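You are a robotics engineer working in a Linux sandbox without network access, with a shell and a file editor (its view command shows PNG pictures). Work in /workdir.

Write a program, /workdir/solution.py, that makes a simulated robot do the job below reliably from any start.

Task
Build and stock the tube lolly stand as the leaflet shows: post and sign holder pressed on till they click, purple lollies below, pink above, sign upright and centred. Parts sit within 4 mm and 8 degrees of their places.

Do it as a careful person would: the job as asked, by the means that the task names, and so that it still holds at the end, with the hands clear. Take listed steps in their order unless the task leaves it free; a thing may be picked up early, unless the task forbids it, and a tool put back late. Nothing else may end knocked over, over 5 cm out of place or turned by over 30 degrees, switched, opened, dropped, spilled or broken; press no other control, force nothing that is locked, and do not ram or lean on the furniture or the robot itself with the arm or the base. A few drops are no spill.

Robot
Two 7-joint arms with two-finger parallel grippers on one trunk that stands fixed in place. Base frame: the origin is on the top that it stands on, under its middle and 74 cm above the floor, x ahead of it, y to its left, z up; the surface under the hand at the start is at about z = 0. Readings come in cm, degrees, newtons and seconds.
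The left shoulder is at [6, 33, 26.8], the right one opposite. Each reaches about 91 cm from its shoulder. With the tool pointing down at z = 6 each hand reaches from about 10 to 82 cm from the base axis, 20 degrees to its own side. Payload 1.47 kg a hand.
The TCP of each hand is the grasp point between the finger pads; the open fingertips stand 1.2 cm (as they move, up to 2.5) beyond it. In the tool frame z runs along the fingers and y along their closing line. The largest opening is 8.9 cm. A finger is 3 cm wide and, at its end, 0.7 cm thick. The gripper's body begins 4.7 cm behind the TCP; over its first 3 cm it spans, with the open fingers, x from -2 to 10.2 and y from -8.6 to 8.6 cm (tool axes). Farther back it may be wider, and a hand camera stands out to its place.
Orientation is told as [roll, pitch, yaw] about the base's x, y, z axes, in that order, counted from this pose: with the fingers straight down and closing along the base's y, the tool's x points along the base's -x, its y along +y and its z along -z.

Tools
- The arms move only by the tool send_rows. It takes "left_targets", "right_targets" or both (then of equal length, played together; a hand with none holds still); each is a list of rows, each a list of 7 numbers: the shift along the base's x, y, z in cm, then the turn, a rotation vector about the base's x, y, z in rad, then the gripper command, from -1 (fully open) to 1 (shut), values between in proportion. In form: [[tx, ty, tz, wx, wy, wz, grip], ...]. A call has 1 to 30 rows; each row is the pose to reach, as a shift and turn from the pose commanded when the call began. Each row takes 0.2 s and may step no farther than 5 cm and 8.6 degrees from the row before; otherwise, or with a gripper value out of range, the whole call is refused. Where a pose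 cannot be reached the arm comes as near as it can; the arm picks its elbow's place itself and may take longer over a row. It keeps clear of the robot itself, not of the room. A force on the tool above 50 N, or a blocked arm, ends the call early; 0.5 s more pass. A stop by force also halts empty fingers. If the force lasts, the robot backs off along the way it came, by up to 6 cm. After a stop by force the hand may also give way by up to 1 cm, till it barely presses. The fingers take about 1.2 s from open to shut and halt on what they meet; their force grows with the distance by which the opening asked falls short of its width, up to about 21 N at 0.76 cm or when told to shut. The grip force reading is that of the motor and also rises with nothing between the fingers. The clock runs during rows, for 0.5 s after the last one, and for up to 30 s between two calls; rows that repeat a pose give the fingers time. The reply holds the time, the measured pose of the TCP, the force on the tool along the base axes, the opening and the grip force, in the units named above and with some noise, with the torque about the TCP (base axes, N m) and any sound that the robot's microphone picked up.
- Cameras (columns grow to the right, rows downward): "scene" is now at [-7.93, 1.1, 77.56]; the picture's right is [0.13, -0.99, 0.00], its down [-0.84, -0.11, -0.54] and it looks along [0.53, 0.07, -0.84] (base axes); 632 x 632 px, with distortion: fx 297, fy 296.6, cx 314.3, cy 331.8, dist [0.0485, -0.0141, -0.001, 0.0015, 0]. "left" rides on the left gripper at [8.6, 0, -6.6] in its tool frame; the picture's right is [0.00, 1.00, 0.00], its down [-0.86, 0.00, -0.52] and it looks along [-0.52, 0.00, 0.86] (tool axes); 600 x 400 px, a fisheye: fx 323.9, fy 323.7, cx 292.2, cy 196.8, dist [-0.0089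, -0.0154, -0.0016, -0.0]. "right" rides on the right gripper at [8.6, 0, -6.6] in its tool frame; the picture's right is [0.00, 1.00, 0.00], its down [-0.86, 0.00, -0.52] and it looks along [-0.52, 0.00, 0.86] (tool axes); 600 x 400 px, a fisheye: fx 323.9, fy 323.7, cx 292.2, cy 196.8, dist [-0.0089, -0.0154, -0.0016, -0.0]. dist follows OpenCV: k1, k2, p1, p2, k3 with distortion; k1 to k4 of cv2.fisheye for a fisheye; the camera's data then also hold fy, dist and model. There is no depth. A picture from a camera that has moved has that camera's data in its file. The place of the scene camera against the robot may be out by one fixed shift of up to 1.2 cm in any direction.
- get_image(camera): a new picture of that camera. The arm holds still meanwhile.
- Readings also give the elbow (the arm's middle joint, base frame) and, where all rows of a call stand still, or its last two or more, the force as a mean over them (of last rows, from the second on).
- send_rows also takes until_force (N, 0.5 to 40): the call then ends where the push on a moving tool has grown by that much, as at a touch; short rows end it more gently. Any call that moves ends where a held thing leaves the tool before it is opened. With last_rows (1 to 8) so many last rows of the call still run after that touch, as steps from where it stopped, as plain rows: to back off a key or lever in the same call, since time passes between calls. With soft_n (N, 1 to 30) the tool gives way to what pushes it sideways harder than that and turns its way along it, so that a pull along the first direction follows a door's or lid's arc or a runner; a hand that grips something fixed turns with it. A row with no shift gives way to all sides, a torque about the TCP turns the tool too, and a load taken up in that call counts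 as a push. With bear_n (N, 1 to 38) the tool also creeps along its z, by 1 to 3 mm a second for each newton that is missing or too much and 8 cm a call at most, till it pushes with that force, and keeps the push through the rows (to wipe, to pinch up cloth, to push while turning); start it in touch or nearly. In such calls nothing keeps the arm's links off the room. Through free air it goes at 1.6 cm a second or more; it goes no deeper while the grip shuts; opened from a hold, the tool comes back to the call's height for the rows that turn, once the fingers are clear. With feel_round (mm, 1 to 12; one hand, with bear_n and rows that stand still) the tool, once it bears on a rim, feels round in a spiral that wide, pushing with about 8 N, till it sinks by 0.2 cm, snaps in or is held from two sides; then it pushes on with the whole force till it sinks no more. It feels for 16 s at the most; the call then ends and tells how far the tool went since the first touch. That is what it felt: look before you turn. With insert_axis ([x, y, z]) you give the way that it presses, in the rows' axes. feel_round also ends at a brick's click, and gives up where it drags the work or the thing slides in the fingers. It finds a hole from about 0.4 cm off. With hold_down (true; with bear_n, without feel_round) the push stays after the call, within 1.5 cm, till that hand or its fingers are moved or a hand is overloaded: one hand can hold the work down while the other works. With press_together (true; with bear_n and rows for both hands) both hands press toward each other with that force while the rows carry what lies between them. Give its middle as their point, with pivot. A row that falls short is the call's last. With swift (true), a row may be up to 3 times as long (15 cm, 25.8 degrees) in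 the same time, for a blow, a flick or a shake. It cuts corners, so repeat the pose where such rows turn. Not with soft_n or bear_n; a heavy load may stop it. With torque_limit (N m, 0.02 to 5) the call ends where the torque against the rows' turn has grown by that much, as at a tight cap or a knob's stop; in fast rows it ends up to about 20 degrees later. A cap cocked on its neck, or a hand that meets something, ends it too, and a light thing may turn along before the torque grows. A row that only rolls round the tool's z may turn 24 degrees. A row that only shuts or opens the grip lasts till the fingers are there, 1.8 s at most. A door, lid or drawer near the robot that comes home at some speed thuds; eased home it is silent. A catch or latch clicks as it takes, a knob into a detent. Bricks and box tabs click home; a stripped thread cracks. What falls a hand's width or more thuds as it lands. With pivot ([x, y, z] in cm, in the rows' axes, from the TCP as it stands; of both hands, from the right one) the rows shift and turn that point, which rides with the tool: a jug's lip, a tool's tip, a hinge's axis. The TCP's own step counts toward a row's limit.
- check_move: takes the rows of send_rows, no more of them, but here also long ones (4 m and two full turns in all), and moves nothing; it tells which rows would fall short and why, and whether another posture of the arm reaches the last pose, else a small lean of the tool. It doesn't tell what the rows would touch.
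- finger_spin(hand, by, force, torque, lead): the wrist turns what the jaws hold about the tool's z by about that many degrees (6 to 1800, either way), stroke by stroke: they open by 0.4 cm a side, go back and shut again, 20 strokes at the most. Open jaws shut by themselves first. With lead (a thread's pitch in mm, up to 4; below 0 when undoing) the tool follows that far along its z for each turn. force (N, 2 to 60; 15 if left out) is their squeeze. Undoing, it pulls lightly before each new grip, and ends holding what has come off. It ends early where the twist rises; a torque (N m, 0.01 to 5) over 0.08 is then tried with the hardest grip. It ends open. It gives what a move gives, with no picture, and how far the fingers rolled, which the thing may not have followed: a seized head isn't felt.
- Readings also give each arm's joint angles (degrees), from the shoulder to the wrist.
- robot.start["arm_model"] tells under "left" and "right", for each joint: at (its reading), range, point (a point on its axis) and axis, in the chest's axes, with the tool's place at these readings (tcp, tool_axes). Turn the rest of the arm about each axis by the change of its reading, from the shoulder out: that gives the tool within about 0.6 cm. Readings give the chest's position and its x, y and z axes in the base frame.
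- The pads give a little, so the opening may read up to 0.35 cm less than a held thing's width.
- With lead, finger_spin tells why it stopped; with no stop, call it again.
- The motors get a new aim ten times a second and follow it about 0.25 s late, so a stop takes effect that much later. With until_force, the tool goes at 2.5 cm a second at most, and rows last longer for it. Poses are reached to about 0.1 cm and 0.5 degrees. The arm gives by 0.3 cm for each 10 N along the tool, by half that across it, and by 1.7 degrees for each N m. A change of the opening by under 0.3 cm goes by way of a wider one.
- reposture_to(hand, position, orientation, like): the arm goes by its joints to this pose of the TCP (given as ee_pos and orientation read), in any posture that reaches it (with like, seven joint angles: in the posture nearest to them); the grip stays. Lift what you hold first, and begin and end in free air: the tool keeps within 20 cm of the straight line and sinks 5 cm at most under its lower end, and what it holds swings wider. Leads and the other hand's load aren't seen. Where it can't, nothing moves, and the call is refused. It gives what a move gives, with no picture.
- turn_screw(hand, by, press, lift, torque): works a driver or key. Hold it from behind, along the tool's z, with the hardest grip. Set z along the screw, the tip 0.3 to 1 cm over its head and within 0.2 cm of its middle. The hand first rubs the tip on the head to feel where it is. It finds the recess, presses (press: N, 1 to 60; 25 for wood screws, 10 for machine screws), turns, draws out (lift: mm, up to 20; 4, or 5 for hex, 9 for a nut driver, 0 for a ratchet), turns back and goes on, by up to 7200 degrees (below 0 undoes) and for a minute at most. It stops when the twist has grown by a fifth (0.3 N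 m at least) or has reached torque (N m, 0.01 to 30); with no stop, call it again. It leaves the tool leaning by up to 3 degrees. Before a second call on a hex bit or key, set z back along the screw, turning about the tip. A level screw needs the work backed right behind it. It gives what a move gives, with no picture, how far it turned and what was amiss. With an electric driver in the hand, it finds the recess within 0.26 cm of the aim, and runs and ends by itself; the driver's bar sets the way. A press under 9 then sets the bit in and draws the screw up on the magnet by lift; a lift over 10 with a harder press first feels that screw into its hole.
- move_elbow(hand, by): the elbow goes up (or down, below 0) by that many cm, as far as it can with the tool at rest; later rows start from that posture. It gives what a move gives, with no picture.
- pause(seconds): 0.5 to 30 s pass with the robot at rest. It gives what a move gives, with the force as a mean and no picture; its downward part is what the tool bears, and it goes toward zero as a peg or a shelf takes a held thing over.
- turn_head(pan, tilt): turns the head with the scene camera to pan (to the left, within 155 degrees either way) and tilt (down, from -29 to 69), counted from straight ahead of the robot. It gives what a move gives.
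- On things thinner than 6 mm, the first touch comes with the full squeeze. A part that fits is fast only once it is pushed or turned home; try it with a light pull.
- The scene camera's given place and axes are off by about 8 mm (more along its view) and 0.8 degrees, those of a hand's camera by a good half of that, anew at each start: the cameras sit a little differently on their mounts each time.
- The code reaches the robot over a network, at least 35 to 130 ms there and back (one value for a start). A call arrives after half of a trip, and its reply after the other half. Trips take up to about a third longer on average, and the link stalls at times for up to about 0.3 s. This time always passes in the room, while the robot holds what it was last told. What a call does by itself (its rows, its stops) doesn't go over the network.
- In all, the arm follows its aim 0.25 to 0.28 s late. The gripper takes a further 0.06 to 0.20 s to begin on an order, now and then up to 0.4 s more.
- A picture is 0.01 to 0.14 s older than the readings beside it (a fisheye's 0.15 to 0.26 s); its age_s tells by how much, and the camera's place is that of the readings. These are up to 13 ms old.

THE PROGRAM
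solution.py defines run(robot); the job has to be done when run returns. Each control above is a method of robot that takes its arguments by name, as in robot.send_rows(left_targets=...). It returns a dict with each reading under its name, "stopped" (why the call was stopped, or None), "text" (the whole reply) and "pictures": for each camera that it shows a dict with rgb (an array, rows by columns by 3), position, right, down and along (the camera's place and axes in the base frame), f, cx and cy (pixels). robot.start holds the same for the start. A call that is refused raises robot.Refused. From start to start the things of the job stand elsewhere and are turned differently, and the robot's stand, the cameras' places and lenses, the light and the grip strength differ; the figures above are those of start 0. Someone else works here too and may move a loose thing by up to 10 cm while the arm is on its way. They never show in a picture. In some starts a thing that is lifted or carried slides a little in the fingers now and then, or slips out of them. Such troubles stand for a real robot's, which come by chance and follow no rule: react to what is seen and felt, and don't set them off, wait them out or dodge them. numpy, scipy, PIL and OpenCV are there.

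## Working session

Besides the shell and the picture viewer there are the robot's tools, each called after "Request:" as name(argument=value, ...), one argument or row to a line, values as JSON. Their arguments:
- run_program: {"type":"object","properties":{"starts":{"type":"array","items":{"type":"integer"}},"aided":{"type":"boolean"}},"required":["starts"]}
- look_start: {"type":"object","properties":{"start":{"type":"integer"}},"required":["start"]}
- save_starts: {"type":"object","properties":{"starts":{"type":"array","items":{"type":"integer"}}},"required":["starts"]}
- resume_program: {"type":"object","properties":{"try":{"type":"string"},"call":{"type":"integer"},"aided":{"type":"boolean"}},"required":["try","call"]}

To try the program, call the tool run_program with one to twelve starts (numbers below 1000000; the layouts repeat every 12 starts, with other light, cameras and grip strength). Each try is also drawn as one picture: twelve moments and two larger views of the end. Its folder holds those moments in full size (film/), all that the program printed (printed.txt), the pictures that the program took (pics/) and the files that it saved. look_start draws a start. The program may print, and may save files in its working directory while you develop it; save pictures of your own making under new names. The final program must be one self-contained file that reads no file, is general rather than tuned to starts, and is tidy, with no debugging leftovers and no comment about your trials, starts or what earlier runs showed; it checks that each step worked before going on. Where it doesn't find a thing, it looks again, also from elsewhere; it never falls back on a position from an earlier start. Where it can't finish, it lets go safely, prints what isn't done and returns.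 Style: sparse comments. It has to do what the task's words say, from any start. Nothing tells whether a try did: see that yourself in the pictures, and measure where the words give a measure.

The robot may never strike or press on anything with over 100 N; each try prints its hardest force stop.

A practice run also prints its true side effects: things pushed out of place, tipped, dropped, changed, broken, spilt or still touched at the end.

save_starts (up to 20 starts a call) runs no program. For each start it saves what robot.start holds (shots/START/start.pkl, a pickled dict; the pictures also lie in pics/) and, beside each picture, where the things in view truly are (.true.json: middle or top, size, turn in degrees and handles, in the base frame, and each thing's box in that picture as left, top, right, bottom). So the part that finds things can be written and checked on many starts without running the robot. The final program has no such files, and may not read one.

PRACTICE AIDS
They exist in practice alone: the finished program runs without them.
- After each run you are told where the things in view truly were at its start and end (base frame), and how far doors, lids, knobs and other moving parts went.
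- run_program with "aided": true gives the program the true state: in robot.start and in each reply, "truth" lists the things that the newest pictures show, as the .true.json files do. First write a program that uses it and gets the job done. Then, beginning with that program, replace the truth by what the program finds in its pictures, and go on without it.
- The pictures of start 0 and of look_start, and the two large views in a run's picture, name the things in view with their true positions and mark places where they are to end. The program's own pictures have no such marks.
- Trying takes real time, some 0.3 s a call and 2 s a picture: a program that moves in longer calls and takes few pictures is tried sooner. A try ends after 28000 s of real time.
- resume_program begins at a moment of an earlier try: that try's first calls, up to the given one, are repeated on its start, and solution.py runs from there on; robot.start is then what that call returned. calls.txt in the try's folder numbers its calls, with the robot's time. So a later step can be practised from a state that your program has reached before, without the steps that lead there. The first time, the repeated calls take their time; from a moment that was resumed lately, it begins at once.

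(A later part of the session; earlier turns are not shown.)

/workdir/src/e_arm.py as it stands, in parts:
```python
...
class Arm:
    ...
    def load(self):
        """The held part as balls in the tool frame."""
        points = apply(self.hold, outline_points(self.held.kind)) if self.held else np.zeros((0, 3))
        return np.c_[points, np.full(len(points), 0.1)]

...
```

```bash
cd /workdir; cat > dev/tucks.py <<'E'
import pickle,numpy as np,sys,glob,os
for d in sorted(glob.glob('/workdir/runs/0[12]*')):
    if int(os.path.basename(d)[:3])<int(sys.argv[1]) or not os.path.exists(d+'/log.pkl'): continue
    log=pickle.load(open(d+'/log.pkl','rb'))
    for i,(n,k,r) in enumerate(log):
        if n=='reposture_to' and abs(k['like'][2])>60:
            h=k['hand'];prev=[x for x in log[:i] if isinstance(x[2],dict) and h+'_joint angles' in x[2]][-1][2]
            print(os.path.basename(d),i,h,'from',np.round(prev[h+'_joint angles']).astype(int).tolist(),'like',np.round(k['like']).astype(int).tolist(),'->',r[:80] if isinstance(r,str) else np.round(r[h+'_joint angles']).astype(int).tolist())
E
python3 dev/tucks.py 17; python3 - <<'E'
import pickle
log=pickle.load(open('/workdir/runs/024_start47/log.pkl','rb'))
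print(log[330][2]['text']); print(log[333][2]['text']);print(log[0][2]['arm_model']['right']['range'])
E
```

```text
017_start1 145 left from [0, -23, 0, 111, 0, 92, 0] like [80, -11, -80, 96, 0, 103, 0] -> [78, -9, -79, 95, 2, 103, -2]
017_start1 146 left from [78, -9, -79, 95, 2, 103, -2] like [160, 0, -160, 80, 0, 115, 0] -> [143, 0, -143, 80, 0, 115, 0]
017_start1 160 left from [143, 0, -143, 80, 0, 115, 0] like [108, -16, -95, 106, 2, 95, 52] -> [108, -17, -95, 106, 2, 95, 53]
017_start7 184 left from [0, -23, 0, 111, 0, 92, 0] like [80, -12, -80, 96, 0, 103, 0] -> [77, -9, -79, 96, 2, 104, -2]
017_start7 185 left from [77, -9, -79, 96, 2, 104, -2] like [160, 0, -160, 80, 0, 115, 0] -> [135, 0, -135, 80, 0, 115, 0]
017_start7 200 left from [135, 0, -135, 80, 0, 115, 0] like [67, -12, -67, 95, 0, 103, 0] -> [64, -10, -65, 95, 1, 104, -2]
017_start9 322 right from [0, -23, 0, 111, 0, 92, 0] like [80, -12, -80, 96, 0, 103, 0] -> [77, -9, -79, 96, 2, 103, -2]
017_start9 323 right from [77, -9, -79, 96, 2, 103, -2] like [160, 0, -160, 80, 0, 115, 0] -> [140, 0, -140, 80, 0, 115, 0]
017_start9 349 right from [0, -23, 0, 111, 0, 92, 0] like [80, -12, -80, 96, 0, 103, 0] -> [76, -10, -78, 96, 2, 103, -1]
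017_start9 350 right from [76, -10, -78, 96, 2, 103, -1] like [160, 0, -160, 80, 0, 115, 0] -> [140, 0, -140, 80, 0, 115, 0]
020_start12 143 left from [0, -23, 0, 111, 0, 92, 0] like [80, -11, -80, 96, 0, 103, 0] -> [77, -9, -79, 96, 2, 103, -2]
020_start12 144 left from [77, -9, -79, 96, 2, 103, -2] like [160, 0, -160, 80, 0, 115, 0] -> [141, 0, -141, 80, 0, 115, 0]
020_start12 157 left from [141, 0, -141, 80, 0, 115, 0] like [93, -12, -70, 115, 11, 74, 67] -> [92, -11, -69, 115, 12, 74, 66]
020_start12 297 right from [0, -23, 0, 111, 0, 92, 0] like [80, -11, -80, 96, 0, 103, 0] -> [77, -9, -78, 96, 2, 103, -2]
020_start12 298 right from [77, -9, -78, 96, 2, 103, -2] like [160, 0, -160, 80, 0, 115, 0] -> [135, 0, -135, 80, 0, 115, 0]
020_start12 313 right from [135, 0, -135, 80, 0, 115, 0] like [71, -7, -68, 83, 13, 112, 45] -> [67, -6, -65, 84, 14, 112, 44]
020_start12 326 right from [0, -23, 0, 111, 0, 92, 0] like [80, -11, -80, 96, 0, 103, 0] -> [78, -9, -80, 96, 2, 104, -2]
020_start12 327 right from [78, -9, -80, 96, 2, 104, -2] like [160, 0, -160, 80, 0, 115, 0] -> [138, 0, -138, 80, 0, 115, 0]
020_start12 342 right from [137, 0, -137, 80, 0, 115, 0] like [71, -10, -69, 79, 13, 113, 61] -> [66, -8, -65, 79, 14, 113, 59]
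020_start13 147 left from [0, -23, 0, 111, 0, 92, 0] like [80, -12, -80, 96, 0, 103, 0] -> [78, -9, -80, 96, 2, 104, -2]
020_start13 148 left from [78, -9, -80, 96, 2, 104, -2] like [160, 0, -160, 80, 0, 115, 0] -> [135, 0, -135, 80, 0, 115, 0]
020_start13 162 left from [135, 0, -135, 80, 0, 115, 0] like [103, -16, -90, 106, 2, 95, 52] -> [103, -15, -90, 106, 2, 95, 52]
020_start14 335 right from [9, -23, -7, 111, -3, 92, 3] like [85, -12, -84, 96, -1, 104, 2] -> [15, -20, -14, 109, -1, 94, 1]
020_start14 381 right from [10, -23, -7, 111, -3, 92, 3] like [85, -12, -84, 96, -1, 104, 1] -> [15, -20, -15, 108, -1, 94, 0]
020_start14 426 right from [8, -23, -6, 111, -2, 92, 3] like [84, -12, -83, 96, -1, 103, 1] -> [15, -20, -15, 108, 0, 94, 1]
020_start14 471 right from [8, -23, -6, 111, -2, 92, 2] like [84, -12, -83, 95, -1, 104, 1] -> [15, -20, -15, 108, 0, 94, 0]
020_start14 516 right from [6, -23, -5, 111, -2, 92, 2] like [83, -12, -82, 96, -1, 103, 1] -> [17, -19, -17, 108, 0, 94, 0]
020_start14 561 right from [11, -23, -8, 111, -3, 92, 3] like [86, -12, -84, 95, -2, 104, 2] -> [15, -21, -14, 109, -1, 94, 1]
020_start14 604 right from [9, -23, -7, 111, -3, 92, 3] like [85, -12, -83, 96, -1, 103, 1] -> [16, -20, -15, 108, -1, 94, 1]
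020_start14 649 right from [11, -23, -8, 111, -3, 92, 4] like [85, -12, -84, 96, -2, 104, 2] -> [15, -20, -14, 109, -1, 94, 1]
020_start14 694 right from [9, -23, -6, 111, -3, 92, 3] like [84, -12, -83, 96, -1, 103, 2] -> [15, -20, -15, 109, -1, 94, 1]
020_start14 739 right from [11, -23, -8, 111, -3, 92, 4] like [86, -12, -84, 96, -2, 103, 2] -> [15, -21, -14, 109, -1, 93, 1]
020_start14 784 right from [11, -23, -8, 111, -3, 92, 3] like [85, -12, -84, 96, -2, 103, 2] -> [15, -21, -14, 109, -1, 93, 1]
020_start14 829 right from [11, -23, -8, 111, -3, 92, 3] like [86, -12, -84, 96, -2, 104, 2] -> [14, -20, -14, 109, -1, 94, 1]
020_start14 874 right from [11, -23, -8, 111, -3, 92, 3] like [86, -11, -84, 95, -2, 104, 2] -> [17, -21, -16, 109, -2, 94, 2]
020_start14 917 right from [9, -23, -7, 111, -3, 92, 3] like [85, -11, -84, 95, -1, 104, 1] -> [15, -20, -15, 108, -1, 94, 1]
020_start15 147 left from [0, -23, 0, 111, 0, 92, 0] like [80, -11, -80, 95, 0, 104, 0] -> [77, -8, -79, 95, 2, 104, -2]
020_start15 148 left from [77, -8, -79, 95, 2, 104, -2] like [160, 0, -160, 80, 0, 115, 0] -> [137, 0, -137, 80, 0, 115, 0]
020_start15 163 left from [137, 0, -137, 80, 0, 115, 0] like [96, -19, -91, 101, 7, 104, 40] -> [96, -20, -91, 100, 7, 104, 40]
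020_start15 258 left from [0, -23, 0, 111, 0, 92, 0] like [80, -11, -80, 96, 0, 103, 0] -> [77, -9, -79, 96, 2, 103, -2]
020_start15 259 left from [77, -9, -79, 96, 2, 103, -2] like [160, 0, -160, 80, 0, 115, 0] -> [143, 0, -143, 80, 0, 115, 0]
020_start15 276 left from [143, 0, -142, 80, 0, 115, 0] like [72, -9, -71, 100, 12, 100, 37] -> [68, -8, -68, 100, 13, 100, 35]
020_start15 414 right from [0, -23, 0, 111, 0, 92, 0] like [80, -12, -80, 96, 0, 103, 0] -> [77, -9, -79, 96, 2, 103, -2]
020_start15 415 right from [77, -9, -79, 96, 2, 103, -2] like [160, 0, -160, 80, 0, 115, 0] -> [144, 0, -144, 80, 0, 115, 0]
020_start17 425 right from [0, -23, 0, 111, 0, 92, 0] like [80, -11, -80, 95, 0, 104, 0] -> [76, -9, -78, 96, 2, 103, -2]
020_start17 426 right from [76, -9, -78, 96, 2, 103, -2] like [160, 0, -160, 80, 0, 115, 0] -> [135, 0, -135, 80, 0, 115, 0]
020_start18 340 right from [0, -23, 0, 111, 0, 92, 0] like [80, -12, -80, 96, 0, 103, 0] -> [78, -9, -80, 96, 2, 103, -2]
020_start18 341 right from [78, -9, -80, 96, 2, 103, -2] like [160, 0, -160, 80, 0, 115, 0] -> [135, 0, -135, 80, 0, 115, 0]
020_start19 186 left from [1, -23, -1, 111, 0, 92, 0] like [81, -11, -80, 95, 0, 104, 0] -> [77, -10, -78, 96, 1, 103, -1]
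020_start19 187 left from [77, -10, -78, 96, 1, 103, -1] like [160, 0, -160, 80, 0, 115, 0] -> [134, 0, -134, 80, 0, 115, 0]
020_start19 204 left from [134, 0, -134, 80, 0, 115, 0] like [67, -11, -67, 96, 0, 103, 0] -> [64, -10, -65, 95, 1, 104, -1]
020_start19 232 left from [0, -23, 0, 111, 0, 92, 0] like [80, -12, -80, 96, 0, 103, 0] -> [77, -9, -78, 96, 2, 103, -2]
020_start19 233 left from [77, -9, -78, 96, 2, 103, -2] like [160, 0, -160, 80, 0, 115, 0] -> [136, 0, -136, 80, 0, 115, 0]
020_start19 252 left from [136, 0, -136, 80, 0, 115, 0] like [68, -11, -68, 96, 0, 103, 0] -> [65, -10, -66, 96, 1, 104, -2]
020_start19 292 left from [0, -23, 0, 111, 0, 92, 0] like [80, -11, -80, 95, 0, 104, 0] -> [78, -9, -80, 95, 2, 104, -2]
020_start19 293 left from [78, -9, -80, 95, 2, 104, -2] like [160, 0, -160, 80, 0, 115, 0] -> [140, 0, -140, 80, 0, 115, 0]
020_start19 299 left from [140, 0, -140, 80, 0, 115, 0] like [70, -12, -70, 95, 0, 104, 0] -> [67, -10, -68, 95, 1, 104, -2]
020_start19 301 left from [0, -23, 0, 111, 0, 92, 0] like [80, -12, -80, 96, 0, 103, 0] -> [78, -9, -80, 95, 2, 104, -2]
020_start19 302 left from [78, -9, -80, 95, 2, 104, -2] like [160, 0, -160, 80, 0, 115, 0] -> [138, 0, -138, 80, 0, 115, 0]
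020_start19 313 left from [138, 0, -138, 80, 0, 115, 0] like [112, -12, -92, 108, 0, 104, 0] -> [112, -13, -92, 108, 0, 104, 1]
020_start19 320 left from [0, -23, 0, 111, 0, 92, 0] like [80, -11, -80, 95, 0, 103, 0] -> [77, -9, -79, 95, 2, 103, -2]
020_start19 321 left from [77, -9, -79, 95, 2, 103, -2] like [160, 0, -160, 80, 0, 115, 0] -> [138, 0, -138, 80, 0, 115, 0]
020_start19 327 left from [138, 0, -138, 80, 0, 115, 0] like [69, -12, -69, 95, 0, 103, 0] -> [65, -10, -66, 95, 1, 104, -1]
020_start19 329 left from [0, -23, 0, 111, 0, 92, 0] like [80, -12, -80, 96, 0, 103, 0] -> [77, -9, -78, 96, 2, 103, -2]
020_start19 330 left from [77, -9, -78, 96, 2, 103, -2] like [160, 0, -160, 80, 0, 115, 0] -> [142, 0, -142, 80, 0, 115, 0]
020_start19 341 left from [142, 0, -142, 80, 0, 115, 0] like [115, -12, -94, 107, 0, 104, 0] -> [114, -14, -93, 107, -1, 105, 2]
020_start19 348 left from [0, -23, 0, 111, 0, 92, 0] like [80, -12, -80, 96, 0, 103, 0] -> [77, -9, -79, 96, 2, 103, -2]
020_start19 349 left from [77, -9, -79, 96, 2, 103, -2] like [160, 0, -160, 80, 0, 115, 0] -> [135, 0, -135, 80, 0, 115, 0]
020_start19 355 left from [135, 0, -135, 80, 0, 115, 0] like [67, -11, -67, 96, 0, 103, 0] -> [63, -10, -64, 96, 1, 103, -1]
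020_start19 357 left from [0, -23, 0, 111, 0, 92, 0] like [80, -12, -80, 96, 0, 103, 0] -> [77, -9, -78, 96, 2, 103, -2]
020_start19 358 left from [77, -9, -78, 96, 2, 103, -2] like [160, 0, -160, 80, 0, 115, 0] -> [139, 0, -139, 80, 0, 115, 0]
020_start19 369 left from [139, 0, -139, 80, 0, 115, 0] like [113, -12, -92, 108, 0, 104, 0] -> [113, -13, -92, 108, -1, 104, 1]
020_start19 376 left from [0, -23, 0, 111, 0, 92, 0] like [80, -12, -80, 96, 0, 103, 0] -> [79, -9, -80, 95, 2, 104, -2]
020_start19 377 left from [79, -9, -80, 95, 2, 104, -2] like [160, 0, -160, 80, 0, 115, 0] -> [138, 0, -138, 80, 0, 115, 0]
020_start19 383 left from [138, 0, -138, 80, 0, 115, 0] like [69, -11, -69, 96, 0, 103, 0] -> [66, -10, -67, 95, 1, 104, -2]
020_start19 385 left from [0, -23, 0, 111, 0, 92, 0] like [80, -12, -80, 96, 0, 103, 0] -> [77, -10, -78, 96, 2, 103, -2]
020_start19 386 left from [77, -10, -78, 96, 2, 103, -2] like [160, 0, -160, 80, 0, 115, 0] -> [139, 0, -139, 80, 0, 115, 0]
020_start19 397 left from [139, 0, -139, 80, 0, 115, 0] like [113, -12, -93, 108, 0, 104, 0] -> [113, -13, -92, 108, -1, 104, 1]
020_start19 404 left from [0, -23, 0, 111, 0, 92, 0] like [80, -11, -80, 96, 0, 103, 0] -> [78, -9, -80, 96, 2, 104, -2]
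020_start19 405 left from [78, -9, -80, 96, 2, 104, -2] like [160, 0, -160, 80, 0, 115, 0] -> [133, 0, -133, 80, 0, 115, 0]
020_start19 411 left from [133, 0, -133, 80, 0, 115, 0] like [67, -11, -67, 96, 0, 103, 0] -> [64, -10, -65, 95, 1, 104, -1]
020_start19 413 left from [0, -23, 0, 111, 0, 92, 0] like [80, -11, -80, 96, 0, 103, 0] -> [78, -9, -80, 95, 2, 104, -2]
020_start19 414 left from [78, -9, -80, 95, 2, 104, -2] like [160, 0, -160, 80, 0, 115, 0] -> [139, 0, -139, 80, 0, 115, 0]
020_start19 425 left from [138, 0, -138, 80, 0, 115, 0] like [113, -12, -92, 108, 0, 104, 0] -> [112, -13, -91, 108, 0, 104, 1]
020_start19 432 left from [0, -23, 0, 111, 0, 92, 0] like [80, -11, -80, 95, 0, 104, 0] -> [77, -9, -79, 96, 2, 104, -2]
020_start19 433 left from [77, -9, -79, 96, 2, 104, -2] like [160, 0, -160, 80, 0, 115, 0] -> [130, 0, -130, 80, 0, 115, 0]
020_start19 439 left from [130, 0, -130, 80, 0, 115, 0] like [65, -12, -65, 95, 0, 103, 0] -> [62, -10, -63, 95, 1, 104, -1]
020_start19 441 left from [0, -23, 0, 111, 0, 92, 0] like [80, -11, -80, 96, 0, 103, 0] -> [77, -9, -79, 96, 2, 104, -2]
020_start19 442 left from [77, -9, -79, 96, 2, 104, -2] like [160, 0, -160, 80, 0, 115, 0] -> [139, 0, -139, 80, 0, 115, 0]
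020_start19 453 left from [139, 0, -139, 80, 0, 115, 0] like [113, -12, -92, 108, 0, 104, 0] -> [112, -13, -91, 108, 0, 104, 1]
020_start19 460 left from [0, -23, 0, 111, 0, 92, 0] like [80, -11, -80, 96, 0, 103, 0] -> [78, -9, -80, 95, 2, 104, -2]
020_start19 461 left from [78, -9, -80, 95, 2, 104, -2] like [160, 0, -160, 80, 0, 115, 0] -> [139, 0, -139, 80, 0, 115, 0]
020_start19 470 left from [139, 0, -139, 80, 0, 115, 0] like [69, -12, -70, 95, 0, 103, 0] -> [67, -10, -68, 95, 1, 104, -2]
020_start19 504 left from [0, -23, 0, 111, 0, 92, 0] like [80, -12, -80, 96, 0, 103, 0] -> [78, -9, -80, 96, 2, 104, -2]
020_start19 505 left from [78, -9, -80, 96, 2, 104, -2] like [160, 0, -160, 80, 0, 115, 0] -> [137, 0, -138, 80, 0, 115, 0]
020_start19 517 left from [137, 0, -138, 80, 0, 115, 0] like [112, -12, -92, 108, 0, 104, 0] -> [112, -13, -91, 108, 0, 104, 1]
020_start19 524 left from [0, -23, 0, 111, 0, 92, 0] like [80, -12, -80, 96, 0, 103, 0] -> [77, -9, -79, 96, 2, 103, -2]
020_start19 525 left from [77, -9, -79, 96, 2, 103, -2] like [160, 0, -160, 80, 0, 115, 0] -> [136, 0, -136, 80, 0, 115, 0]
020_start19 531 left from [136, 0, -136, 80, 0, 115, 0] like [68, -11, -68, 96, 0, 103, 0] -> [64, -10, -65, 96, 1, 103, -2]
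020_start19 533 left from [0, -23, 0, 111, 0, 92, 0] like [80, -11, -80, 96, 0, 103, 0] -> [78, -9, -80, 96, 2, 104, -2]
020_start19 534 left from [78, -9, -80, 96, 2, 104, -2] like [160, 0, -160, 80, 0, 115, 0] -> [145, 0, -145, 80, 0, 115, 0]
020_start19 545 left from [144, 0, -145, 80, 0, 115, 0] like [117, -12, -96, 108, 0, 104, 0] -> [116, -14, -95, 108, -1, 104, 2]
020_start19 552 left from [0, -23, 0, 111, 0, 92, 0] like [80, -11, -80, 96, 0, 103, 0] -> [78, -9, -80, 95, 2, 104, -2]
020_start19 553 left from [78, -9, -80, 95, 2, 104, -2] like [160, 0, -160, 80, 0, 115, 0] -> [137, 0, -137, 80, 0, 115, 0]
020_start19 559 left from [137, 0, -137, 80, 0, 115, 0] like [69, -12, -69, 95, 0, 104, 0] -> [66, -11, -66, 96, 1, 103, -1]
020_start19 561 left from [0, -23, 0, 111, 0, 92, 0] like [80, -12, -80, 96, 0, 103, 0] -> [77, -9, -79, 96, 2, 103, -2]
020_start19 562 left from [77, -9, -79, 96, 2, 103, -2] like [160, 0, -160, 80, 0, 115, 0] -> [135, 0, -135, 80, 0, 115, 0]
020_start19 573 left from [135, 0, -135, 80, 0, 115, 0] like [110, -12, -90, 108, 0, 104, 0] -> [110, -12, -90, 108, 0, 104, 0]
020_start19 580 left from [0, -23, 0, 111, 0, 92, 0] like [80, -11, -80, 96, 0, 104, 0] -> [78, -10, -79, 96, 2, 104, -1]
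020_start19 581 left from [78, -10, -79, 96, 2, 104, -1] like [160, 0, -160, 80, 0, 115, 0] -> [136, 0, -136, 80, 0, 115, 0]
020_start19 587 left from [136, 0, -136, 80, 0, 115, 0] like [68, -11, -68, 96, 0, 103, 0] -> [65, -10, -66, 96, 1, 104, -2]
020_start19 589 left from [0, -23, 0, 111, 0, 92, 0] like [80, -12, -80, 96, 0, 103, 0] -> [78, -9, -80, 95, 2, 104, -2]
020_start19 590 left from [78, -9, -80, 95, 2, 104, -2] like [160, 0, -160, 80, 0, 115, 0] -> [142, 0, -142, 80, 0, 115, 0]
020_start19 601 left from [142, 0, -142, 80, 0, 115, 0] like [115, -12, -95, 108, 0, 104, 0] -> [115, -14, -94, 108, -1, 104, 2]
020_start19 608 left from [0, -23, 0, 111, 0, 92, 0] like [80, -11, -80, 96, 0, 103, 0] -> [77, -9, -79, 96, 2, 104, -2]
020_start19 609 left from [77, -9, -79, 96, 2, 104, -2] like [160, 0, -160, 80, 0, 115, 0] -> [137, 0, -137, 80, 0, 115, 0]
020_start19 615 left from [137, 0, -137, 80, 0, 115, 0] like [69, -12, -69, 95, 0, 103, 0] -> [66, -10, -67, 95, 1, 104, -2]
020_start19 617 left from [0, -23, 0, 111, 0, 92, 0] like [80, -12, -80, 96, 0, 103, 0] -> [78, -9, -80, 96, 2, 104, -2]
020_start19 618 left from [78, -9, -80, 96, 2, 104, -2] like [160, 0, -160, 80, 0, 115, 0] -> [136, 0, -136, 80, 0, 115, 0]
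020_start19 629 left from [136, 0, -135, 80, 0, 115, 0] like [111, -12, -90, 108, 0, 104, 0] -> [110, -12, -89, 108, 0, 104, 0]
020_start19 636 left from [0, -23, 0, 111, 0, 92, 0] like [80, -12, -80, 96, 0, 103, 0] -> [78, -9, -79, 96, 2, 103, -2]
< truncated lines 122-137 >
...7, -9, -79, 96, 2, 103, -2] like [160, 0, -160, 80, 0, 115, 0] -> [135, 0, -135, 80, 0, 115, 0]
020_start19 745 left from [135, 0, -135, 80, 0, 115, 0] like [110, -12, -90, 108, 0, 104, 0] -> [109, -12, -89, 108, 0, 104, 0]
020_start19 752 left from [0, -23, 0, 111, 0, 92, 0] like [80, -11, -80, 96, 0, 103, 0] -> [78, -9, -79, 96, 2, 104, -2]
020_start19 753 left from [78, -9, -79, 96, 2, 104, -2] like [160, 0, -160, 80, 0, 115, 0] -> [142, 0, -142, 80, 0, 115, 0]
020_start19 759 left from [142, 0, -142, 80, 0, 115, 0] like [71, -12, -71, 95, 0, 103, 0] -> [67, -10, -68, 96, 1, 103, -2]
020_start19 761 left from [0, -23, 0, 111, 0, 92, 0] like [80, -11, -80, 96, 0, 103, 0] -> [77, -9, -79, 96, 2, 103, -2]
020_start19 762 left from [77, -9, -79, 96, 2, 103, -2] like [160, 0, -160, 80, 0, 115, 0] -> [131, 0, -131, 80, 0, 115, 0]
020_start19 773 left from [131, 0, -131, 80, 0, 115, 0] like [107, -12, -87, 107, 0, 104, 0] -> [106, -11, -86, 108, 0, 104, 0]
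020_start19 780 left from [0, -23, 0, 111, 0, 92, 0] like [80, -11, -80, 95, 0, 104, 0] -> [76, -9, -78, 96, 2, 103, -2]
020_start19 781 left from [76, -9, -78, 96, 2, 103, -2] like [160, 0, -160, 80, 0, 115, 0] -> [135, 0, -135, 80, 0, 115, 0]
020_start19 787 left from [135, 0, -135, 80, 0, 115, 0] like [68, -12, -68, 95, 0, 104, 0] -> [66, -10, -66, 95, 1, 104, -1]
020_start19 789 left from [0, -23, 0, 111, 0, 92, 0] like [80, -11, -80, 96, 0, 103, 0] -> [78, -9, -79, 96, 2, 103, -2]
020_start19 790 left from [78, -9, -79, 96, 2, 103, -2] like [160, 0, -160, 80, 0, 115, 0] -> [140, 0, -141, 80, 0, 115, 0]
020_start19 801 left from [140, 0, -140, 80, 0, 115, 0] like [114, -12, -94, 108, 0, 104, 0] -> [114, -13, -93, 108, -1, 104, 1]
020_start19 808 left from [0, -23, 0, 111, 0, 92, 0] like [80, -11, -80, 96, 0, 103, 0] -> [77, -9, -79, 96, 2, 103, -2]
020_start19 809 left from [77, -9, -79, 96, 2, 103, -2] like [160, 0, -160, 80, 0, 115, 0] -> [134, 0, -134, 80, 0, 115, 0]
020_start19 815 left from [134, 0, -134, 80, 0, 115, 0] like [67, -12, -67, 95, 0, 103, 0] -> [63, -10, -64, 96, 1, 104, -2]
020_start19 817 left from [0, -23, 0, 111, 0, 92, 0] like [80, -12, -80, 96, 0, 103, 0] -> [78, -9, -79, 96, 2, 103, -2]
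020_start19 818 left from [78, -9, -79, 96, 2, 103, -2] like [160, 0, -160, 80, 0, 115, 0] -> [140, 0, -140, 80, 0, 115, 0]
020_start19 829 left from [140, 0, -140, 80, 0, 115, 0] like [113, -12, -93, 108, 0, 104, 0] -> [113, -13, -92, 108, 0, 104, 1]
020_start19 836 left from [0, -23, 0, 111, 0, 92, 0] like [80, -11, -80, 96, 0, 104, 0] -> [78, -9, -79, 96, 2, 104, -2]
020_start19 837 left from [78, -9, -79, 96, 2, 104, -2] like [160, 0, -160, 80, 0, 115, 0] -> [133, 0, -133, 80, 0, 115, 0]
020_start19 843 left from [133, 0, -133, 80, 0, 115, 0] like [66, -12, -66, 95, 0, 103, 0] -> [63, -10, -64, 95, 1, 104, -2]
020_start19 845 left from [0, -23, 0, 111, 0, 92, 0] like [80, -12, -80, 96, 0, 103, 0] -> [76, -9, -78, 96, 2, 103, -2]
020_start19 846 left from [76, -9, -78, 96, 2, 103, -2] like [160, 0, -160, 80, 0, 115, 0] -> [131, 0, -131, 80, 0, 115, 0]
020_start19 857 left from [131, 0, -131, 80, 0, 115, 0] like [108, -12, -87, 108, 0, 104, 0] -> [106, -11, -86, 108, 0, 104, 0]
020_start19 864 left from [0, -23, 0, 111, 0, 92, 0] like [80, -12, -80, 96, 0, 103, 0] -> [78, -9, -80, 96, 2, 104, -2]
020_start19 865 left from [78, -9, -80, 96, 2, 104, -2] like [160, 0, -160, 80, 0, 115, 0] -> [138, 0, -138, 80, 0, 115, 0]
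020_start19 871 left from [138, 0, -138, 80, 0, 115, 0] like [69, -12, -69, 95, 0, 104, 0] -> [67, -10, -68, 96, 1, 104, -1]
020_start19 873 left from [0, -23, 0, 111, 0, 92, 0] like [80, -12, -80, 96, 0, 103, 0] -> [76, -9, -78, 96, 2, 103, -2]
020_start19 874 left from [76, -9, -78, 96, 2, 103, -2] like [160, 0, -160, 80, 0, 115, 0] -> [134, 0, -134, 80, 0, 115, 0]
020_start19 885 left from [134, 0, -133, 80, 0, 115, 0] like [109, -12, -89, 108, 0, 104, 0] -> [109, -12, -89, 108, 0, 104, 0]
020_start19 892 left from [0, -23, 0, 111, 0, 92, 0] like [80, -11, -80, 96, 0, 103, 0] -> [77, -9, -79, 96, 2, 104, -2]
020_start19 893 left from [77, -9, -79, 96, 2, 104, -2] like [160, 0, -160, 80, 0, 115, 0] -> [139, 0, -139, 80, 0, 115, 0]
020_start19 899 left from [139, 0, -139, 80, 0, 115, 0] like [69, -11, -69, 96, 0, 103, 0] -> [66, -10, -67, 96, 1, 104, -2]
020_start19 901 left from [0, -23, 0, 111, 0, 92, 0] like [80, -11, -80, 96, 0, 103, 0] -> [76, -9, -78, 96, 2, 103, -2]
020_start19 902 left from [76, -9, -78, 96, 2, 103, -2] like [160, 0, -160, 80, 0, 115, 0] -> [138, 0, -138, 80, 0, 115, 0]
020_start19 912 left from [138, 0, -138, 80, 0, 115, 0] like [69, -11, -69, 96, 0, 103, 0] -> [65, -10, -67, 96, 1, 104, -2]
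020_start19 952 left from [0, -23, 0, 111, 0, 92, 0] like [80, -11, -80, 96, 0, 103, 0] -> [79, -9, -80, 95, 2, 104, -2]
020_start19 953 left from [79, -9, -80, 95, 2, 104, -2] like [160, 0, -160, 80, 0, 115, 0] -> [138, 0, -138, 80, 0, 115, 0]
020_start19 959 left from [137, 0, -137, 80, 0, 115, 0] like [69, -11, -69, 96, 0, 103, 0] -> [65, -10, -66, 96, 2, 104, -2]
020_start19 961 left from [0, -23, 0, 111, 0, 92, 0] like [80, -11, -80, 96, 0, 104, 0] -> [77, -9, -79, 96, 2, 103, -2]
020_start19 962 left from [77, -9, -79, 96, 2, 103, -2] like [160, 0, -160, 80, 0, 115, 0] -> [135, 0, -135, 80, 0, 115, 0]
020_start19 973 left from [135, 0, -135, 80, 0, 115, 0] like [110, -12, -90, 108, 0, 104, 0] -> [110, -12, -90, 108, 0, 104, 0]
020_start19 980 left from [0, -23, 0, 111, 0, 92, 0] like [80, -12, -80, 96, 0, 103, 0] -> [77, -9, -79, 96, 2, 104, -2]
020_start19 981 left from [77, -9, -79, 96, 2, 104, -2] like [160, 0, -160, 80, 0, 115, 0] -> [133, 0, -133, 80, 0, 115, 0]
020_start19 987 left from [133, 0, -133, 80, 0, 115, 0] like [67, -12, -67, 95, 0, 103, 0] -> [64, -10, -65, 95, 1, 104, -2]
020_start19 989 left from [0, -23, 0, 111, 0, 92, 0] like [80, -11, -80, 95, 0, 104, 0] -> [77, -9, -79, 95, 2, 104, -2]
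020_start19 990 left from [77, -9, -79, 95, 2, 104, -2] like [160, 0, -160, 80, 0, 115, 0] -> [135, 0, -135, 80, 0, 115, 0]
020_start20 267 left from [0, -23, 0, 111, 0, 92, 0] like [80, -11, -80, 96, 0, 103, 0] -> [77, -9, -79, 96, 2, 103, -2]
020_start20 268 left from [77, -9, -79, 96, 2, 103, -2] like [160, 0, -160, 80, 0, 115, 0] -> [142, 0, -142, 80, 0, 115, 0]
020_start20 283 left from [142, 0, -142, 80, 0, 115, 0] like [81, -13, -71, 104, 12, 93, 51] -> [77, -10, -68, 104, 14, 93, 50]
020_start21 332 right from [0, -23, 0, 111, 0, 92, 0] like [80, -11, -80, 95, 0, 104, 0] -> [77, -9, -78, 96, 2, 103, -2]
020_start21 333 right from [77, -9, -78, 96, 2, 103, -2] like [160, 0, -160, 80, 0, 115, 0] -> [138, 0, -138, 80, 0, 115, 0]
020_start21 358 right from [0, -23, 0, 111, 0, 92, 0] like [80, -12, -80, 96, 0, 103, 0] -> [77, -9, -79, 96, 2, 103, -2]
020_start21 359 right from [77, -9, -79, 96, 2, 103, -2] like [160, 0, -160, 80, 0, 115, 0] -> [134, 0, -134, 80, 0, 115, 0]
020_start22 223 left from [0, -23, 0, 111, 0, 92, 0] like [80, -12, -80, 96, 0, 103, 0] -> [78, -9, -79, 96, 2, 103, -2]
020_start22 224 left from [78, -9, -79, 96, 2, 103, -2] like [160, 0, -160, 80, 0, 115, 0] -> [141, 0, -141, 80, 0, 115, 0]
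020_start22 237 left from [141, 0, -141, 80, 0, 115, 0] like [79, -12, -70, 106, 13, 91, 49] -> [78, -11, -70, 106, 13, 91, 48]
020_start23 218 right from [2, -23, -1, 111, -1, 92, 0] like [81, -12, -81, 96, 0, 103, 0] -> [78, -9, -79, 96, 2, 103, -2]
020_start23 219 right from [78, -9, -79, 96, 2, 103, -2] like [160, 0, -160, 80, 0, 115, 0] -> [141, 0, -141, 80, 0, 115, 0]
020_start23 330 right from [0, -23, 0, 111, 0, 92, 0] like [80, -12, -80, 96, 0, 103, 0] -> [78, -9, -80, 96, 2, 103, -2]
020_start23 331 right from [78, -9, -80, 96, 2, 103, -2] like [160, 0, -160, 80, 0, 115, 0] -> [133, 0, -133, 80, 0, 115, 0]
021_start25 144 left from [0, 0, 0, 80, 0, 115, 0] like [160, 0, -160, 80, 0, 115, 0] -> [0, 0, 0, 80, 0, 115, 0]
021_start31 144 left from [1, 0, -2, 80, 0, 115, 0] like [160, 0, -160, 80, 0, 115, 0] -> [1, 0, -2, 80, 0, 115, 0]
021_start31 189 left from [0, 0, 0, 80, 0, 115, 0] like [160, 0, -160, 80, 0, 115, 0] -> [0, 0, 0, 80, 0, 115, 0]
021_start31 243 left from [0, 0, -1, 80, 0, 115, 0] like [160, 0, -160, 80, 0, 115, 0] -> [0, 0, -1, 80, 0, 115, 0]
021_start31 291 left from [0, 0, 0, 80, 0, 115, 0] like [160, 0, -160, 80, 0, 115, 0] -> [0, 0, 0, 80, 0, 115, 0]
021_start31 347 left from [0, 0, 0, 80, 0, 115, 0] like [160, 0, -160, 80, 0, 115, 0] -> [0, 0, 0, 80, 0, 115, 0]
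021_start31 397 left from [0, 0, 0, 80, 0, 115, 0] like [160, 0, -160, 80, 0, 115, 0] -> [0, 0, 0, 80, 0, 115, 0]
021_start31 443 left from [0, 0, 0, 80, 0, 115, 0] like [160, 0, -160, 80, 0, 115, 0] -> [0, 0, 0, 80, 0, 115, 0]
021_start31 489 left from [0, 0, 0, 80, 0, 115, 0] like [160, 0, -160, 80, 0, 115, 0] -> [0, 0, 0, 80, 0, 115, 0]
021_start31 543 left from [0, 0, 0, 80, 0, 115, 0] like [160, 0, -160, 80, 0, 115, 0] -> [0, 0, 0, 80, 0, 115, 0]
021_start31 592 left from [0, 0, 0, 80, 0, 115, 0] like [160, 0, -160, 80, 0, 115, 0] -> [0, 0, 0, 80, 0, 115, 0]
023_start25 144 left from [0, 0, 0, 68, 0, 115, 0] like [160, 0, -160, 85, 0, 115, 0] -> [0, 0, 0, 85, 0, 115, 0]
023_start31 141 left from [-1, 0, 0, 68, 0, 115, 0] like [160, 0, -160, 85, 0, 115, 0] -> [-1, 0, 0, 85, 0, 115, 0]
024_start36 290 right from [0, 0, 0, 68, 0, 115, 0] like [160, 0, -160, 85, 0, 115, 0] -> [0, 0, 0, 85, 0, 115, 0]
024_start36 321 right from [0, 0, 0, 68, 0, 115, 0] like [160, 0, -160, 85, 0, 115, 0] -> [0, 0, 0, 85, 0, 115, 0]
024_start39 142 left from [0, 0, 0, 68, 0, 115, 0] like [160, 0, -160, 85, 0, 115, 0] -> [0, 0, 0, 85, 0, 115, 0]
024_start39 358 right from [0, 0, 0, 68, 0, 115, 0] like [160, 0, -160, 85, 0, 115, 0] -> [0, 0, 0, 85, 0, 115, 0]
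024_start44 196 left from [1, 0, -1, 69, 0, 114, 0] like [160, 0, -160, 85, 0, 115, 0] -> [1, 0, -1, 85, 0, 115, 0]
024_start44 224 left from [1, 0, -1, 68, 0, 115, 0] like [160, 0, -160, 85, 0, 115, 0] -> [1, 0, -1, 85, 0, 115, 0]
024_start44 227 left from [1, 0, -1, 68, 0, 114, 0] like [160, 0, -160, 85, 0, 115, 0] -> [1, 0, -1, 85, 0, 115, 0]
024_start45 326 right from [0, 0, 0, 68, 0, 115, 0] like [160, 0, -160, 85, 0, 115, 0] -> [0, 0, 0, 85, 0, 115, 0]
024_start45 330 right from [0, 0, 0, 68, 0, 115, 0] like [160, 0, -160, 85, 0, 115, 0] -> [0, 0, 0, 86, 0, 115, 0]
024_start45 333 right from [0, 0, 0, 67, 0, 115, 0] like [160, 0, -160, 85, 0, 115, 0] -> [0, 0, 0, 85, 0, 115, 0]
024_start45 410 right from [0, 0, 0, 68, 0, 115, 0] like [160, 0, -160, 85, 0, 115, 0] -> [0, 0, 0, 85, 0, 115, 0]
024_start45 435 right from [0, 0, 0, 69, 0, 115, 0] like [160, 0, -160, 85, 0, 115, 0] -> [0, 0, 0, 85, 0, 115, 0]
024_start45 438 right from [0, -1, 0, 69, 0, 114, 0] like [160, 0, -160, 85, 0, 115, 0] -> [0, 0, 0, 85, 0, 115, 0]
024_start45 454 right from [4, 0, -4, 68, 0, 115, 0] like [160, 0, -160, 85, 0, 115, 0] -> [4, 0, -4, 85, 0, 115, 0]
024_start45 457 right from [4, 0, -4, 68, 0, 115, 0] like [160, 0, -160, 85, 0, 115, 0] -> [4, 0, -4, 85, 0, 115, 0]
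024_start45 478 right from [3, 0, -4, 69, 0, 114, 0] like [160, 0, -160, 85, 0, 115, 0] -> [3, 0, -3, 85, 0, 115, 0]
024_start45 497 right from [3, -1, -3, 69, 0, 114, 0] like [160, 0, -160, 85, 0, 115, 0] -> [3, 0, -3, 85, 0, 115, 0]
024_start45 500 right from [3, 0, -3, 69, 0, 115, 0] like [160, 0, -160, 85, 0, 115, 0] -> [3, 0, -3, 85, 0, 115, 0]
024_start45 544 right from [0, 0, 0, 68, 0, 115, 0] like [160, 0, -160, 85, 0, 115, 0] -> [0, 0, 0, 85, 0, 115, 0]
024_start45 606 right from [0, 0, 0, 68, 0, 115, 0] like [160, 0, -160, 85, 0, 115, 0] -> [0, 0, 0, 85, 0, 115, 0]
024_start45 631 right from [3, 0, -3, 68, 0, 115, 0] like [160, 0, -160, 85, 0, 115, 0] -> [3, 0, -3, 85, 0, 115, 0]
024_start45 634 right from [3, 0, -3, 68, 0, 115, 0] like [160, 0, -160, 85, 0, 115, 0] -> [3, 0, -3, 69, 0, 115, 0]
024_start46 218 left from [0, 0, 0, 68, 0, 115, 0] like [160, 0, -160, 85, 0, 115, 0] -> [0, 0, 0, 85, 0, 115, 0]
024_start46 282 left from [0, 0, 0, 67, 0, 116, 0] like [160, 0, -160, 85, 0, 115, 0] -> [0, 0, 0, 85, 0, 115, 0]
024_start46 304 left from [0, 0, 0, 68, 0, 115, 0] like [160, 0, -160, 85, 0, 115, 0] -> [0, 0, 0, 85, 0, 115, 0]
024_start47 330 right from [1, 0, -1, 68, 0, 115, 0] like [160, 0, -160, 85, 0, 115, 0] -> [1, 0, -1, 85, 0, 115, 0]
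024_start47 378 right from [0, 0, 0, 68, 0, 115, 0] like [160, 0, -160, 85, 0, 115, 0] -> [0, 0, 0, 85, 0, 115, 0]
024_start47 436 right from [0, 0, 0, 69, 0, 115, 0] like [160, 0, -160, 85, 0, 115, 0] -> [0, 0, 0, 86, 0, 115, 0]
024_start47 489 right from [0, 0, 0, 68, 0, 115, 0] like [160, 0, -160, 85, 0, 115, 0] -> [0, 0, 0, 85, 0, 115, 0]
024_start47 547 right from [0, 0, 0, 68, 0, 115, 0] like [160, 0, -160, 85, 0, 115, 0] -> [0, 0, 0, 85, 0, 115, 0]
024_start47 601 right from [0, 0, 0, 68, 0, 115, 0] like [160, 0, -160, 85, 0, 115, 0] -> [0, 0, 0, 85, 0, 115, 0]
024_start47 650 right from [0, 0, 0, 68, 0, 115, 0] like [160, 0, -160, 85, 0, 115, 0] -> [0, 0, 0, 85, 0, 115, 0]
024_start47 699 right from [0, 0, -1, 68, 0, 115, 0] like [160, 0, -160, 85, 0, 115, 0] -> [0, 0, 0, 85, 0, 115, 0]
024_start47 756 right from [0, 0, 0, 68, 0, 115, 0] like [160, 0, -160, 85, 0, 115, 0] -> [0, 0, 0, 85, 0, 115, 0]
024_start47 809 right from [0, 0, 0, 68, 0, 115, 0] like [160, 0, -160, 85, 0, 115, 0] -> [0, 0, 0, 85, 0, 115, 0]
clock: 973.9
left_ee_pos: [35.24, 22.41, 28.29]
left_orientation: [0.0, -24.9, -105.1]
left_contact_force: [-0.1, -0.5, 0.4]
left_moment: [-0.02, 0.01, 0.01]
left_width: 8.86
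left_grip_force: 0.0
left_joint angles: [1.7, -30.9, 0.2, 138.4, 24.7, 79.6, 70.8]
left_elbow: [-4.75, 33.44, 54.89]
right_ee_pos: [43.39, -32.97, 41.06]
right_orientation: [-0.3, -20.1, -179.8]
right_contact_force: [0.2, 0.0, -0.4]
right_moment: [0.01, 0.01, -0.01]
right_width: 8.88
right_grip_force: 0.0
right_joint angles: [0.9, 0.1, -1.0, 84.8, 0.2, 115.2, -0.2]
right_elbow: [11.33, -32.92, 56.29]
chest position: [0.01, 0.01, 26.79]
chest axes: [[1.0, 0.0, 0.0], [0.0, 1.0, 0.0], [0.0, 0.0, 1.0]]
clock: 981.8
left_ee_pos: [14.58, -19.65, 32.83]
left_orientation: [-0.2, 0.0, 179.9]
left_contact_force: [0.3, -0.3, 0.1]
left_moment: [0.02, 0.01, -0.03]
left_width: 3.77
left_grip_force: 0.1
left_joint angles: [80.0, 11.2, 0.8, 86.6, -0.2, 82.4, 80.8]
left_elbow: [7.9, 22.21, 54.26]
left hand out of reach, approached as far as the arm can: row 3 (row 3: the arm would meet the other arm; short by 1.2 cm and 0.0 degrees)
right_ee_pos: [43.4, -32.97, 41.07]
right_orientation: [-0.3, -20.1, -179.8]
right_contact_force: [0.6, 0.1, 0.3]
right_moment: [-0.04, -0.04, -0.01]
right_width: 8.88
right_grip_force: 0.1
right_joint angles: [0.9, 0.1, -1.0, 84.8, 0.2, 115.2, -0.2]
right_elbow: [11.33, -32.92, 56.29]
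left joints allow a turn about the tool's z of: [0.0, -10.0]
chest position: [0.01, 0.01, 26.79]
chest axes: [[1.0, 0.0, 0.0], [0.0, 1.0, 0.0], [0.0, 0.0, 1.0]]
[[-175.0, 175.0], [-116.0, 118.0], [-175.0, 175.0], [-3.0, 181.0], [-175.0, 175.0], [-95.0, 178.0], [-175.0, 175.0]]
```

```bash
cd /workdir; for s in 45 46; do echo == $s; grep -v "stops so far" runs/024_start$s/dev.txt | grep -n -E "PICK|picked False|!|refused|STOCK|blocked" | cut -c1-220; done
```

```text
== 45
1:  70 STOCK 13 views; edges [-57.  62.  66.] [array([ 0.15,  0.02,  0.68, -0.34,  0.22,  0.22]), array([ 0.01,  0.15, -0.22, -0.05, -0.48,  0.51])]
3:  70 PICK purple left [28.2  44.88  0.  ] lean 0 cost 0.7 pitch 0
10:  92 PICK purple left [26.91 22.01  0.  ] lean 0 cost 0.9 pitch 0
17: 115 PICK purple left [16.3  36.36  0.  ] lean 0 cost 3.9 pitch 30
24: 140 PICK purple left [ 8.08 43.71  0.  ] lean 0 cost 6.7 pitch 30
31: 166 PICK post left [12.92  4.14  0.8 ] lean 0 cost 0.1 pitch 0
39: 194 PICK tier left [15.53 17.6   0.  ] lean 0 cost 2.0 pitch 15
46: 218 PICK holder right [ 29.28 -15.76   0.  ] lean 0 cost 1.1 pitch 0
55: 246 PICK pink left [19.94 -4.09  0.  ] lean 0 cost 1.9 pitch 0
63: 274 PICK pink right [ 24.01 -17.23   0.  ] lean 0 cost 2.2 pitch 15
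71: 299 PICK pink right [ 29.07 -33.9    0.4 ] lean 0 cost 2.7 pitch 0
79: 321 PICK pink left [  4.66 -15.76   0.  ] lean 0 cost 4.3 pitch 15
80: 330    picked False w 3.73
81: 330 PICK pink left [  4.66 -15.76   0.  ] lean 0 cost 4.6 pitch 15
82: 335   [refused reposture_to: it found no way there; nothing moved]
83: 363   [refused reposture_to: it found no way there; nothing moved]
84: 369   ! pick the right hand was stopped on its way: stopped in row 5 (left hand): the arm was blocked (arm near the other arm); the commanded pose is now the measured one
85: 408 STOCK 13 views; edges [-57.  62.  66.] 
87: 408 PICK pink left [  4.66 -15.76   0.  ] lean 0 cost 4.6 pitch 15
88: 413   [refused reposture_to: it found no way there; nothing moved]
89: 425   [refused reposture_to: it found no way there; nothing moved]
90: 435    picked False w 3.77
91: 435 PICK pink left [  4.66 -15.76   0.  ] lean 0 cost 4.8 pitch 0
92: 442   [refused reposture_to: it found no way there; nothing moved]
93: 454    picked False w 3.77
94: 454 PICK pink left [  4.66 -15.76   0.  ] lean 0 cost 4.8 pitch 0
95: 468    picked False w 3.77
96: 468 PICK pink left [  4.66 -15.76   0.  ] lean 0 cost 4.9 pitch 0
97: 481   [refused reposture_to: it found no way there; nothing moved]
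98: 491   [refused reposture_to: it found no way there; nothing moved]
99: 497    picked False w 3.77
100: 497 PICK pink left [  4.66 -15.76   0.  ] lean 0 cost 5.0 pitch 0
101: 502   [refused reposture_to: it found no way there; nothing moved]
102: 504   ! pick the left hand was stopped on its way: stopped in row 1 (left hand): the arm was blocked (arm near the other arm); the commanded pose is now the measured one
103: 542 STOCK 13 views; edges [-57.  62.  66.] 
105: 542 PICK pink left [  4.66 -15.76   0.  ] lean 0 cost 5.0 pitch 0
106: 547   [refused reposture_to: it found no way there; nothing moved]
107: 558   [refused reposture_to: it found no way there; nothing moved]
108: 564   ! pick the right hand was stopped on its way: stopped in row 5 (left hand): the arm was blocked (arm near the other arm); the commanded pose is now the measured one
109: 604 STOCK 13 views; edges [-57.  62.  66.] 
111: 604 PICK pink left [  4.66 -15.76   0.  ] lean 0 cost 5.0 pitch 0
112: 609   [refused reposture_to: it found no way there; nothing moved]
113: 624   [refused reposture_to: it found no way there; nothing moved]
114: 631    picked False w 3.67
115: 631 PICK pink left [  4.66 -15.76   0.  ] lean 0 cost 5.0 pitch 0
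116: 634   ! pick the right arm was stopped on its way: stopped (left hand): the arm was blocked (arm near the other arm); the commanded pose is now the measured one
== 46
1:  70 STOCK 13 views; edges [-52.   65.5  66. ] [array([-0.4 , -0.41, -0.86, -0.08, -0.17,  0.11]), array([-0.32,  0.66, -0.19,  0.29, -0.4 , -0.32])]
4:  70 PICK purple left [45.72 37.41  0.  ] lean 0 cost 0.1 pitch 0
11:  91 PICK purple left [22.71 49.86  0.  ] lean 0 cost 0.8 pitch 0
18: 117 PICK purple left [25.86 23.52  0.  ] lean 0 cost 1.7 pitch 15
25: 141 PICK purple left [20.29 27.33  0.  ] lean 0 cost 2.9 pitch 15
32: 164 PICK post left [22.56  9.66  0.8 ] lean 0 cost 0.4 pitch 0
40: 190 PICK tier left [36.34 20.72  0.  ] lean 0 cost 1.0 pitch 0
47: 214 PICK holder right [13.68 18.46  0.  ] lean 0 cost 2.7 pitch 0
48: 220   [refused reposture_to: it found no way there; nothing moved]
49: 233   [refused reposture_to: it found no way there; nothing moved]
50: 239    picked False w 2.97
51: 239 PICK holder right [13.49 18.34  0.  ] lean 0 cost 2.8 pitch 0
52: 240   ! pick the left hand was stopped on its way: stopped in row 5 (left hand): the arm was blocked (arm near the other arm); the commanded pose is now the measured one
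53: 280 STOCK 13 views; edges [-52.   65.5  66. ] 
55: 280 PICK holder right [13.49 18.34  0.  ] lean 0 cost 2.8 pitch 0
56: 285   [refused reposture_to: it found no way there; nothing moved]
57: 298   [refused reposture_to: it found no way there; nothing moved]
58: 304    picked False w 2.95
59: 304 PICK holder left [13.49 18.34  0.  ] lean 0 cost 4.4 pitch 45
67: 332 PICK pink right [ 44.47 -31.14   0.  ] lean 0 cost 1.7 pitch 0
81: 363 PICK pink right [ 43.91 -13.19   0.  ] lean 0 cost 2.2 pitch 0
92: 391 PICK pink left [27.61 -6.23  0.  ] lean 0 cost 2.3 pitch 0
100: 417 PICK pink right [ 30.97 -17.65   0.  ] lean 0 cost 3.0 pitch 15
108: 441 PICK sign left [ 21.81 -12.33   0.6 ] lean 0 cost 1.4 pitch 0
117: 504 STOCK 13 views; edges [-52.   65.5  66. ] 
```

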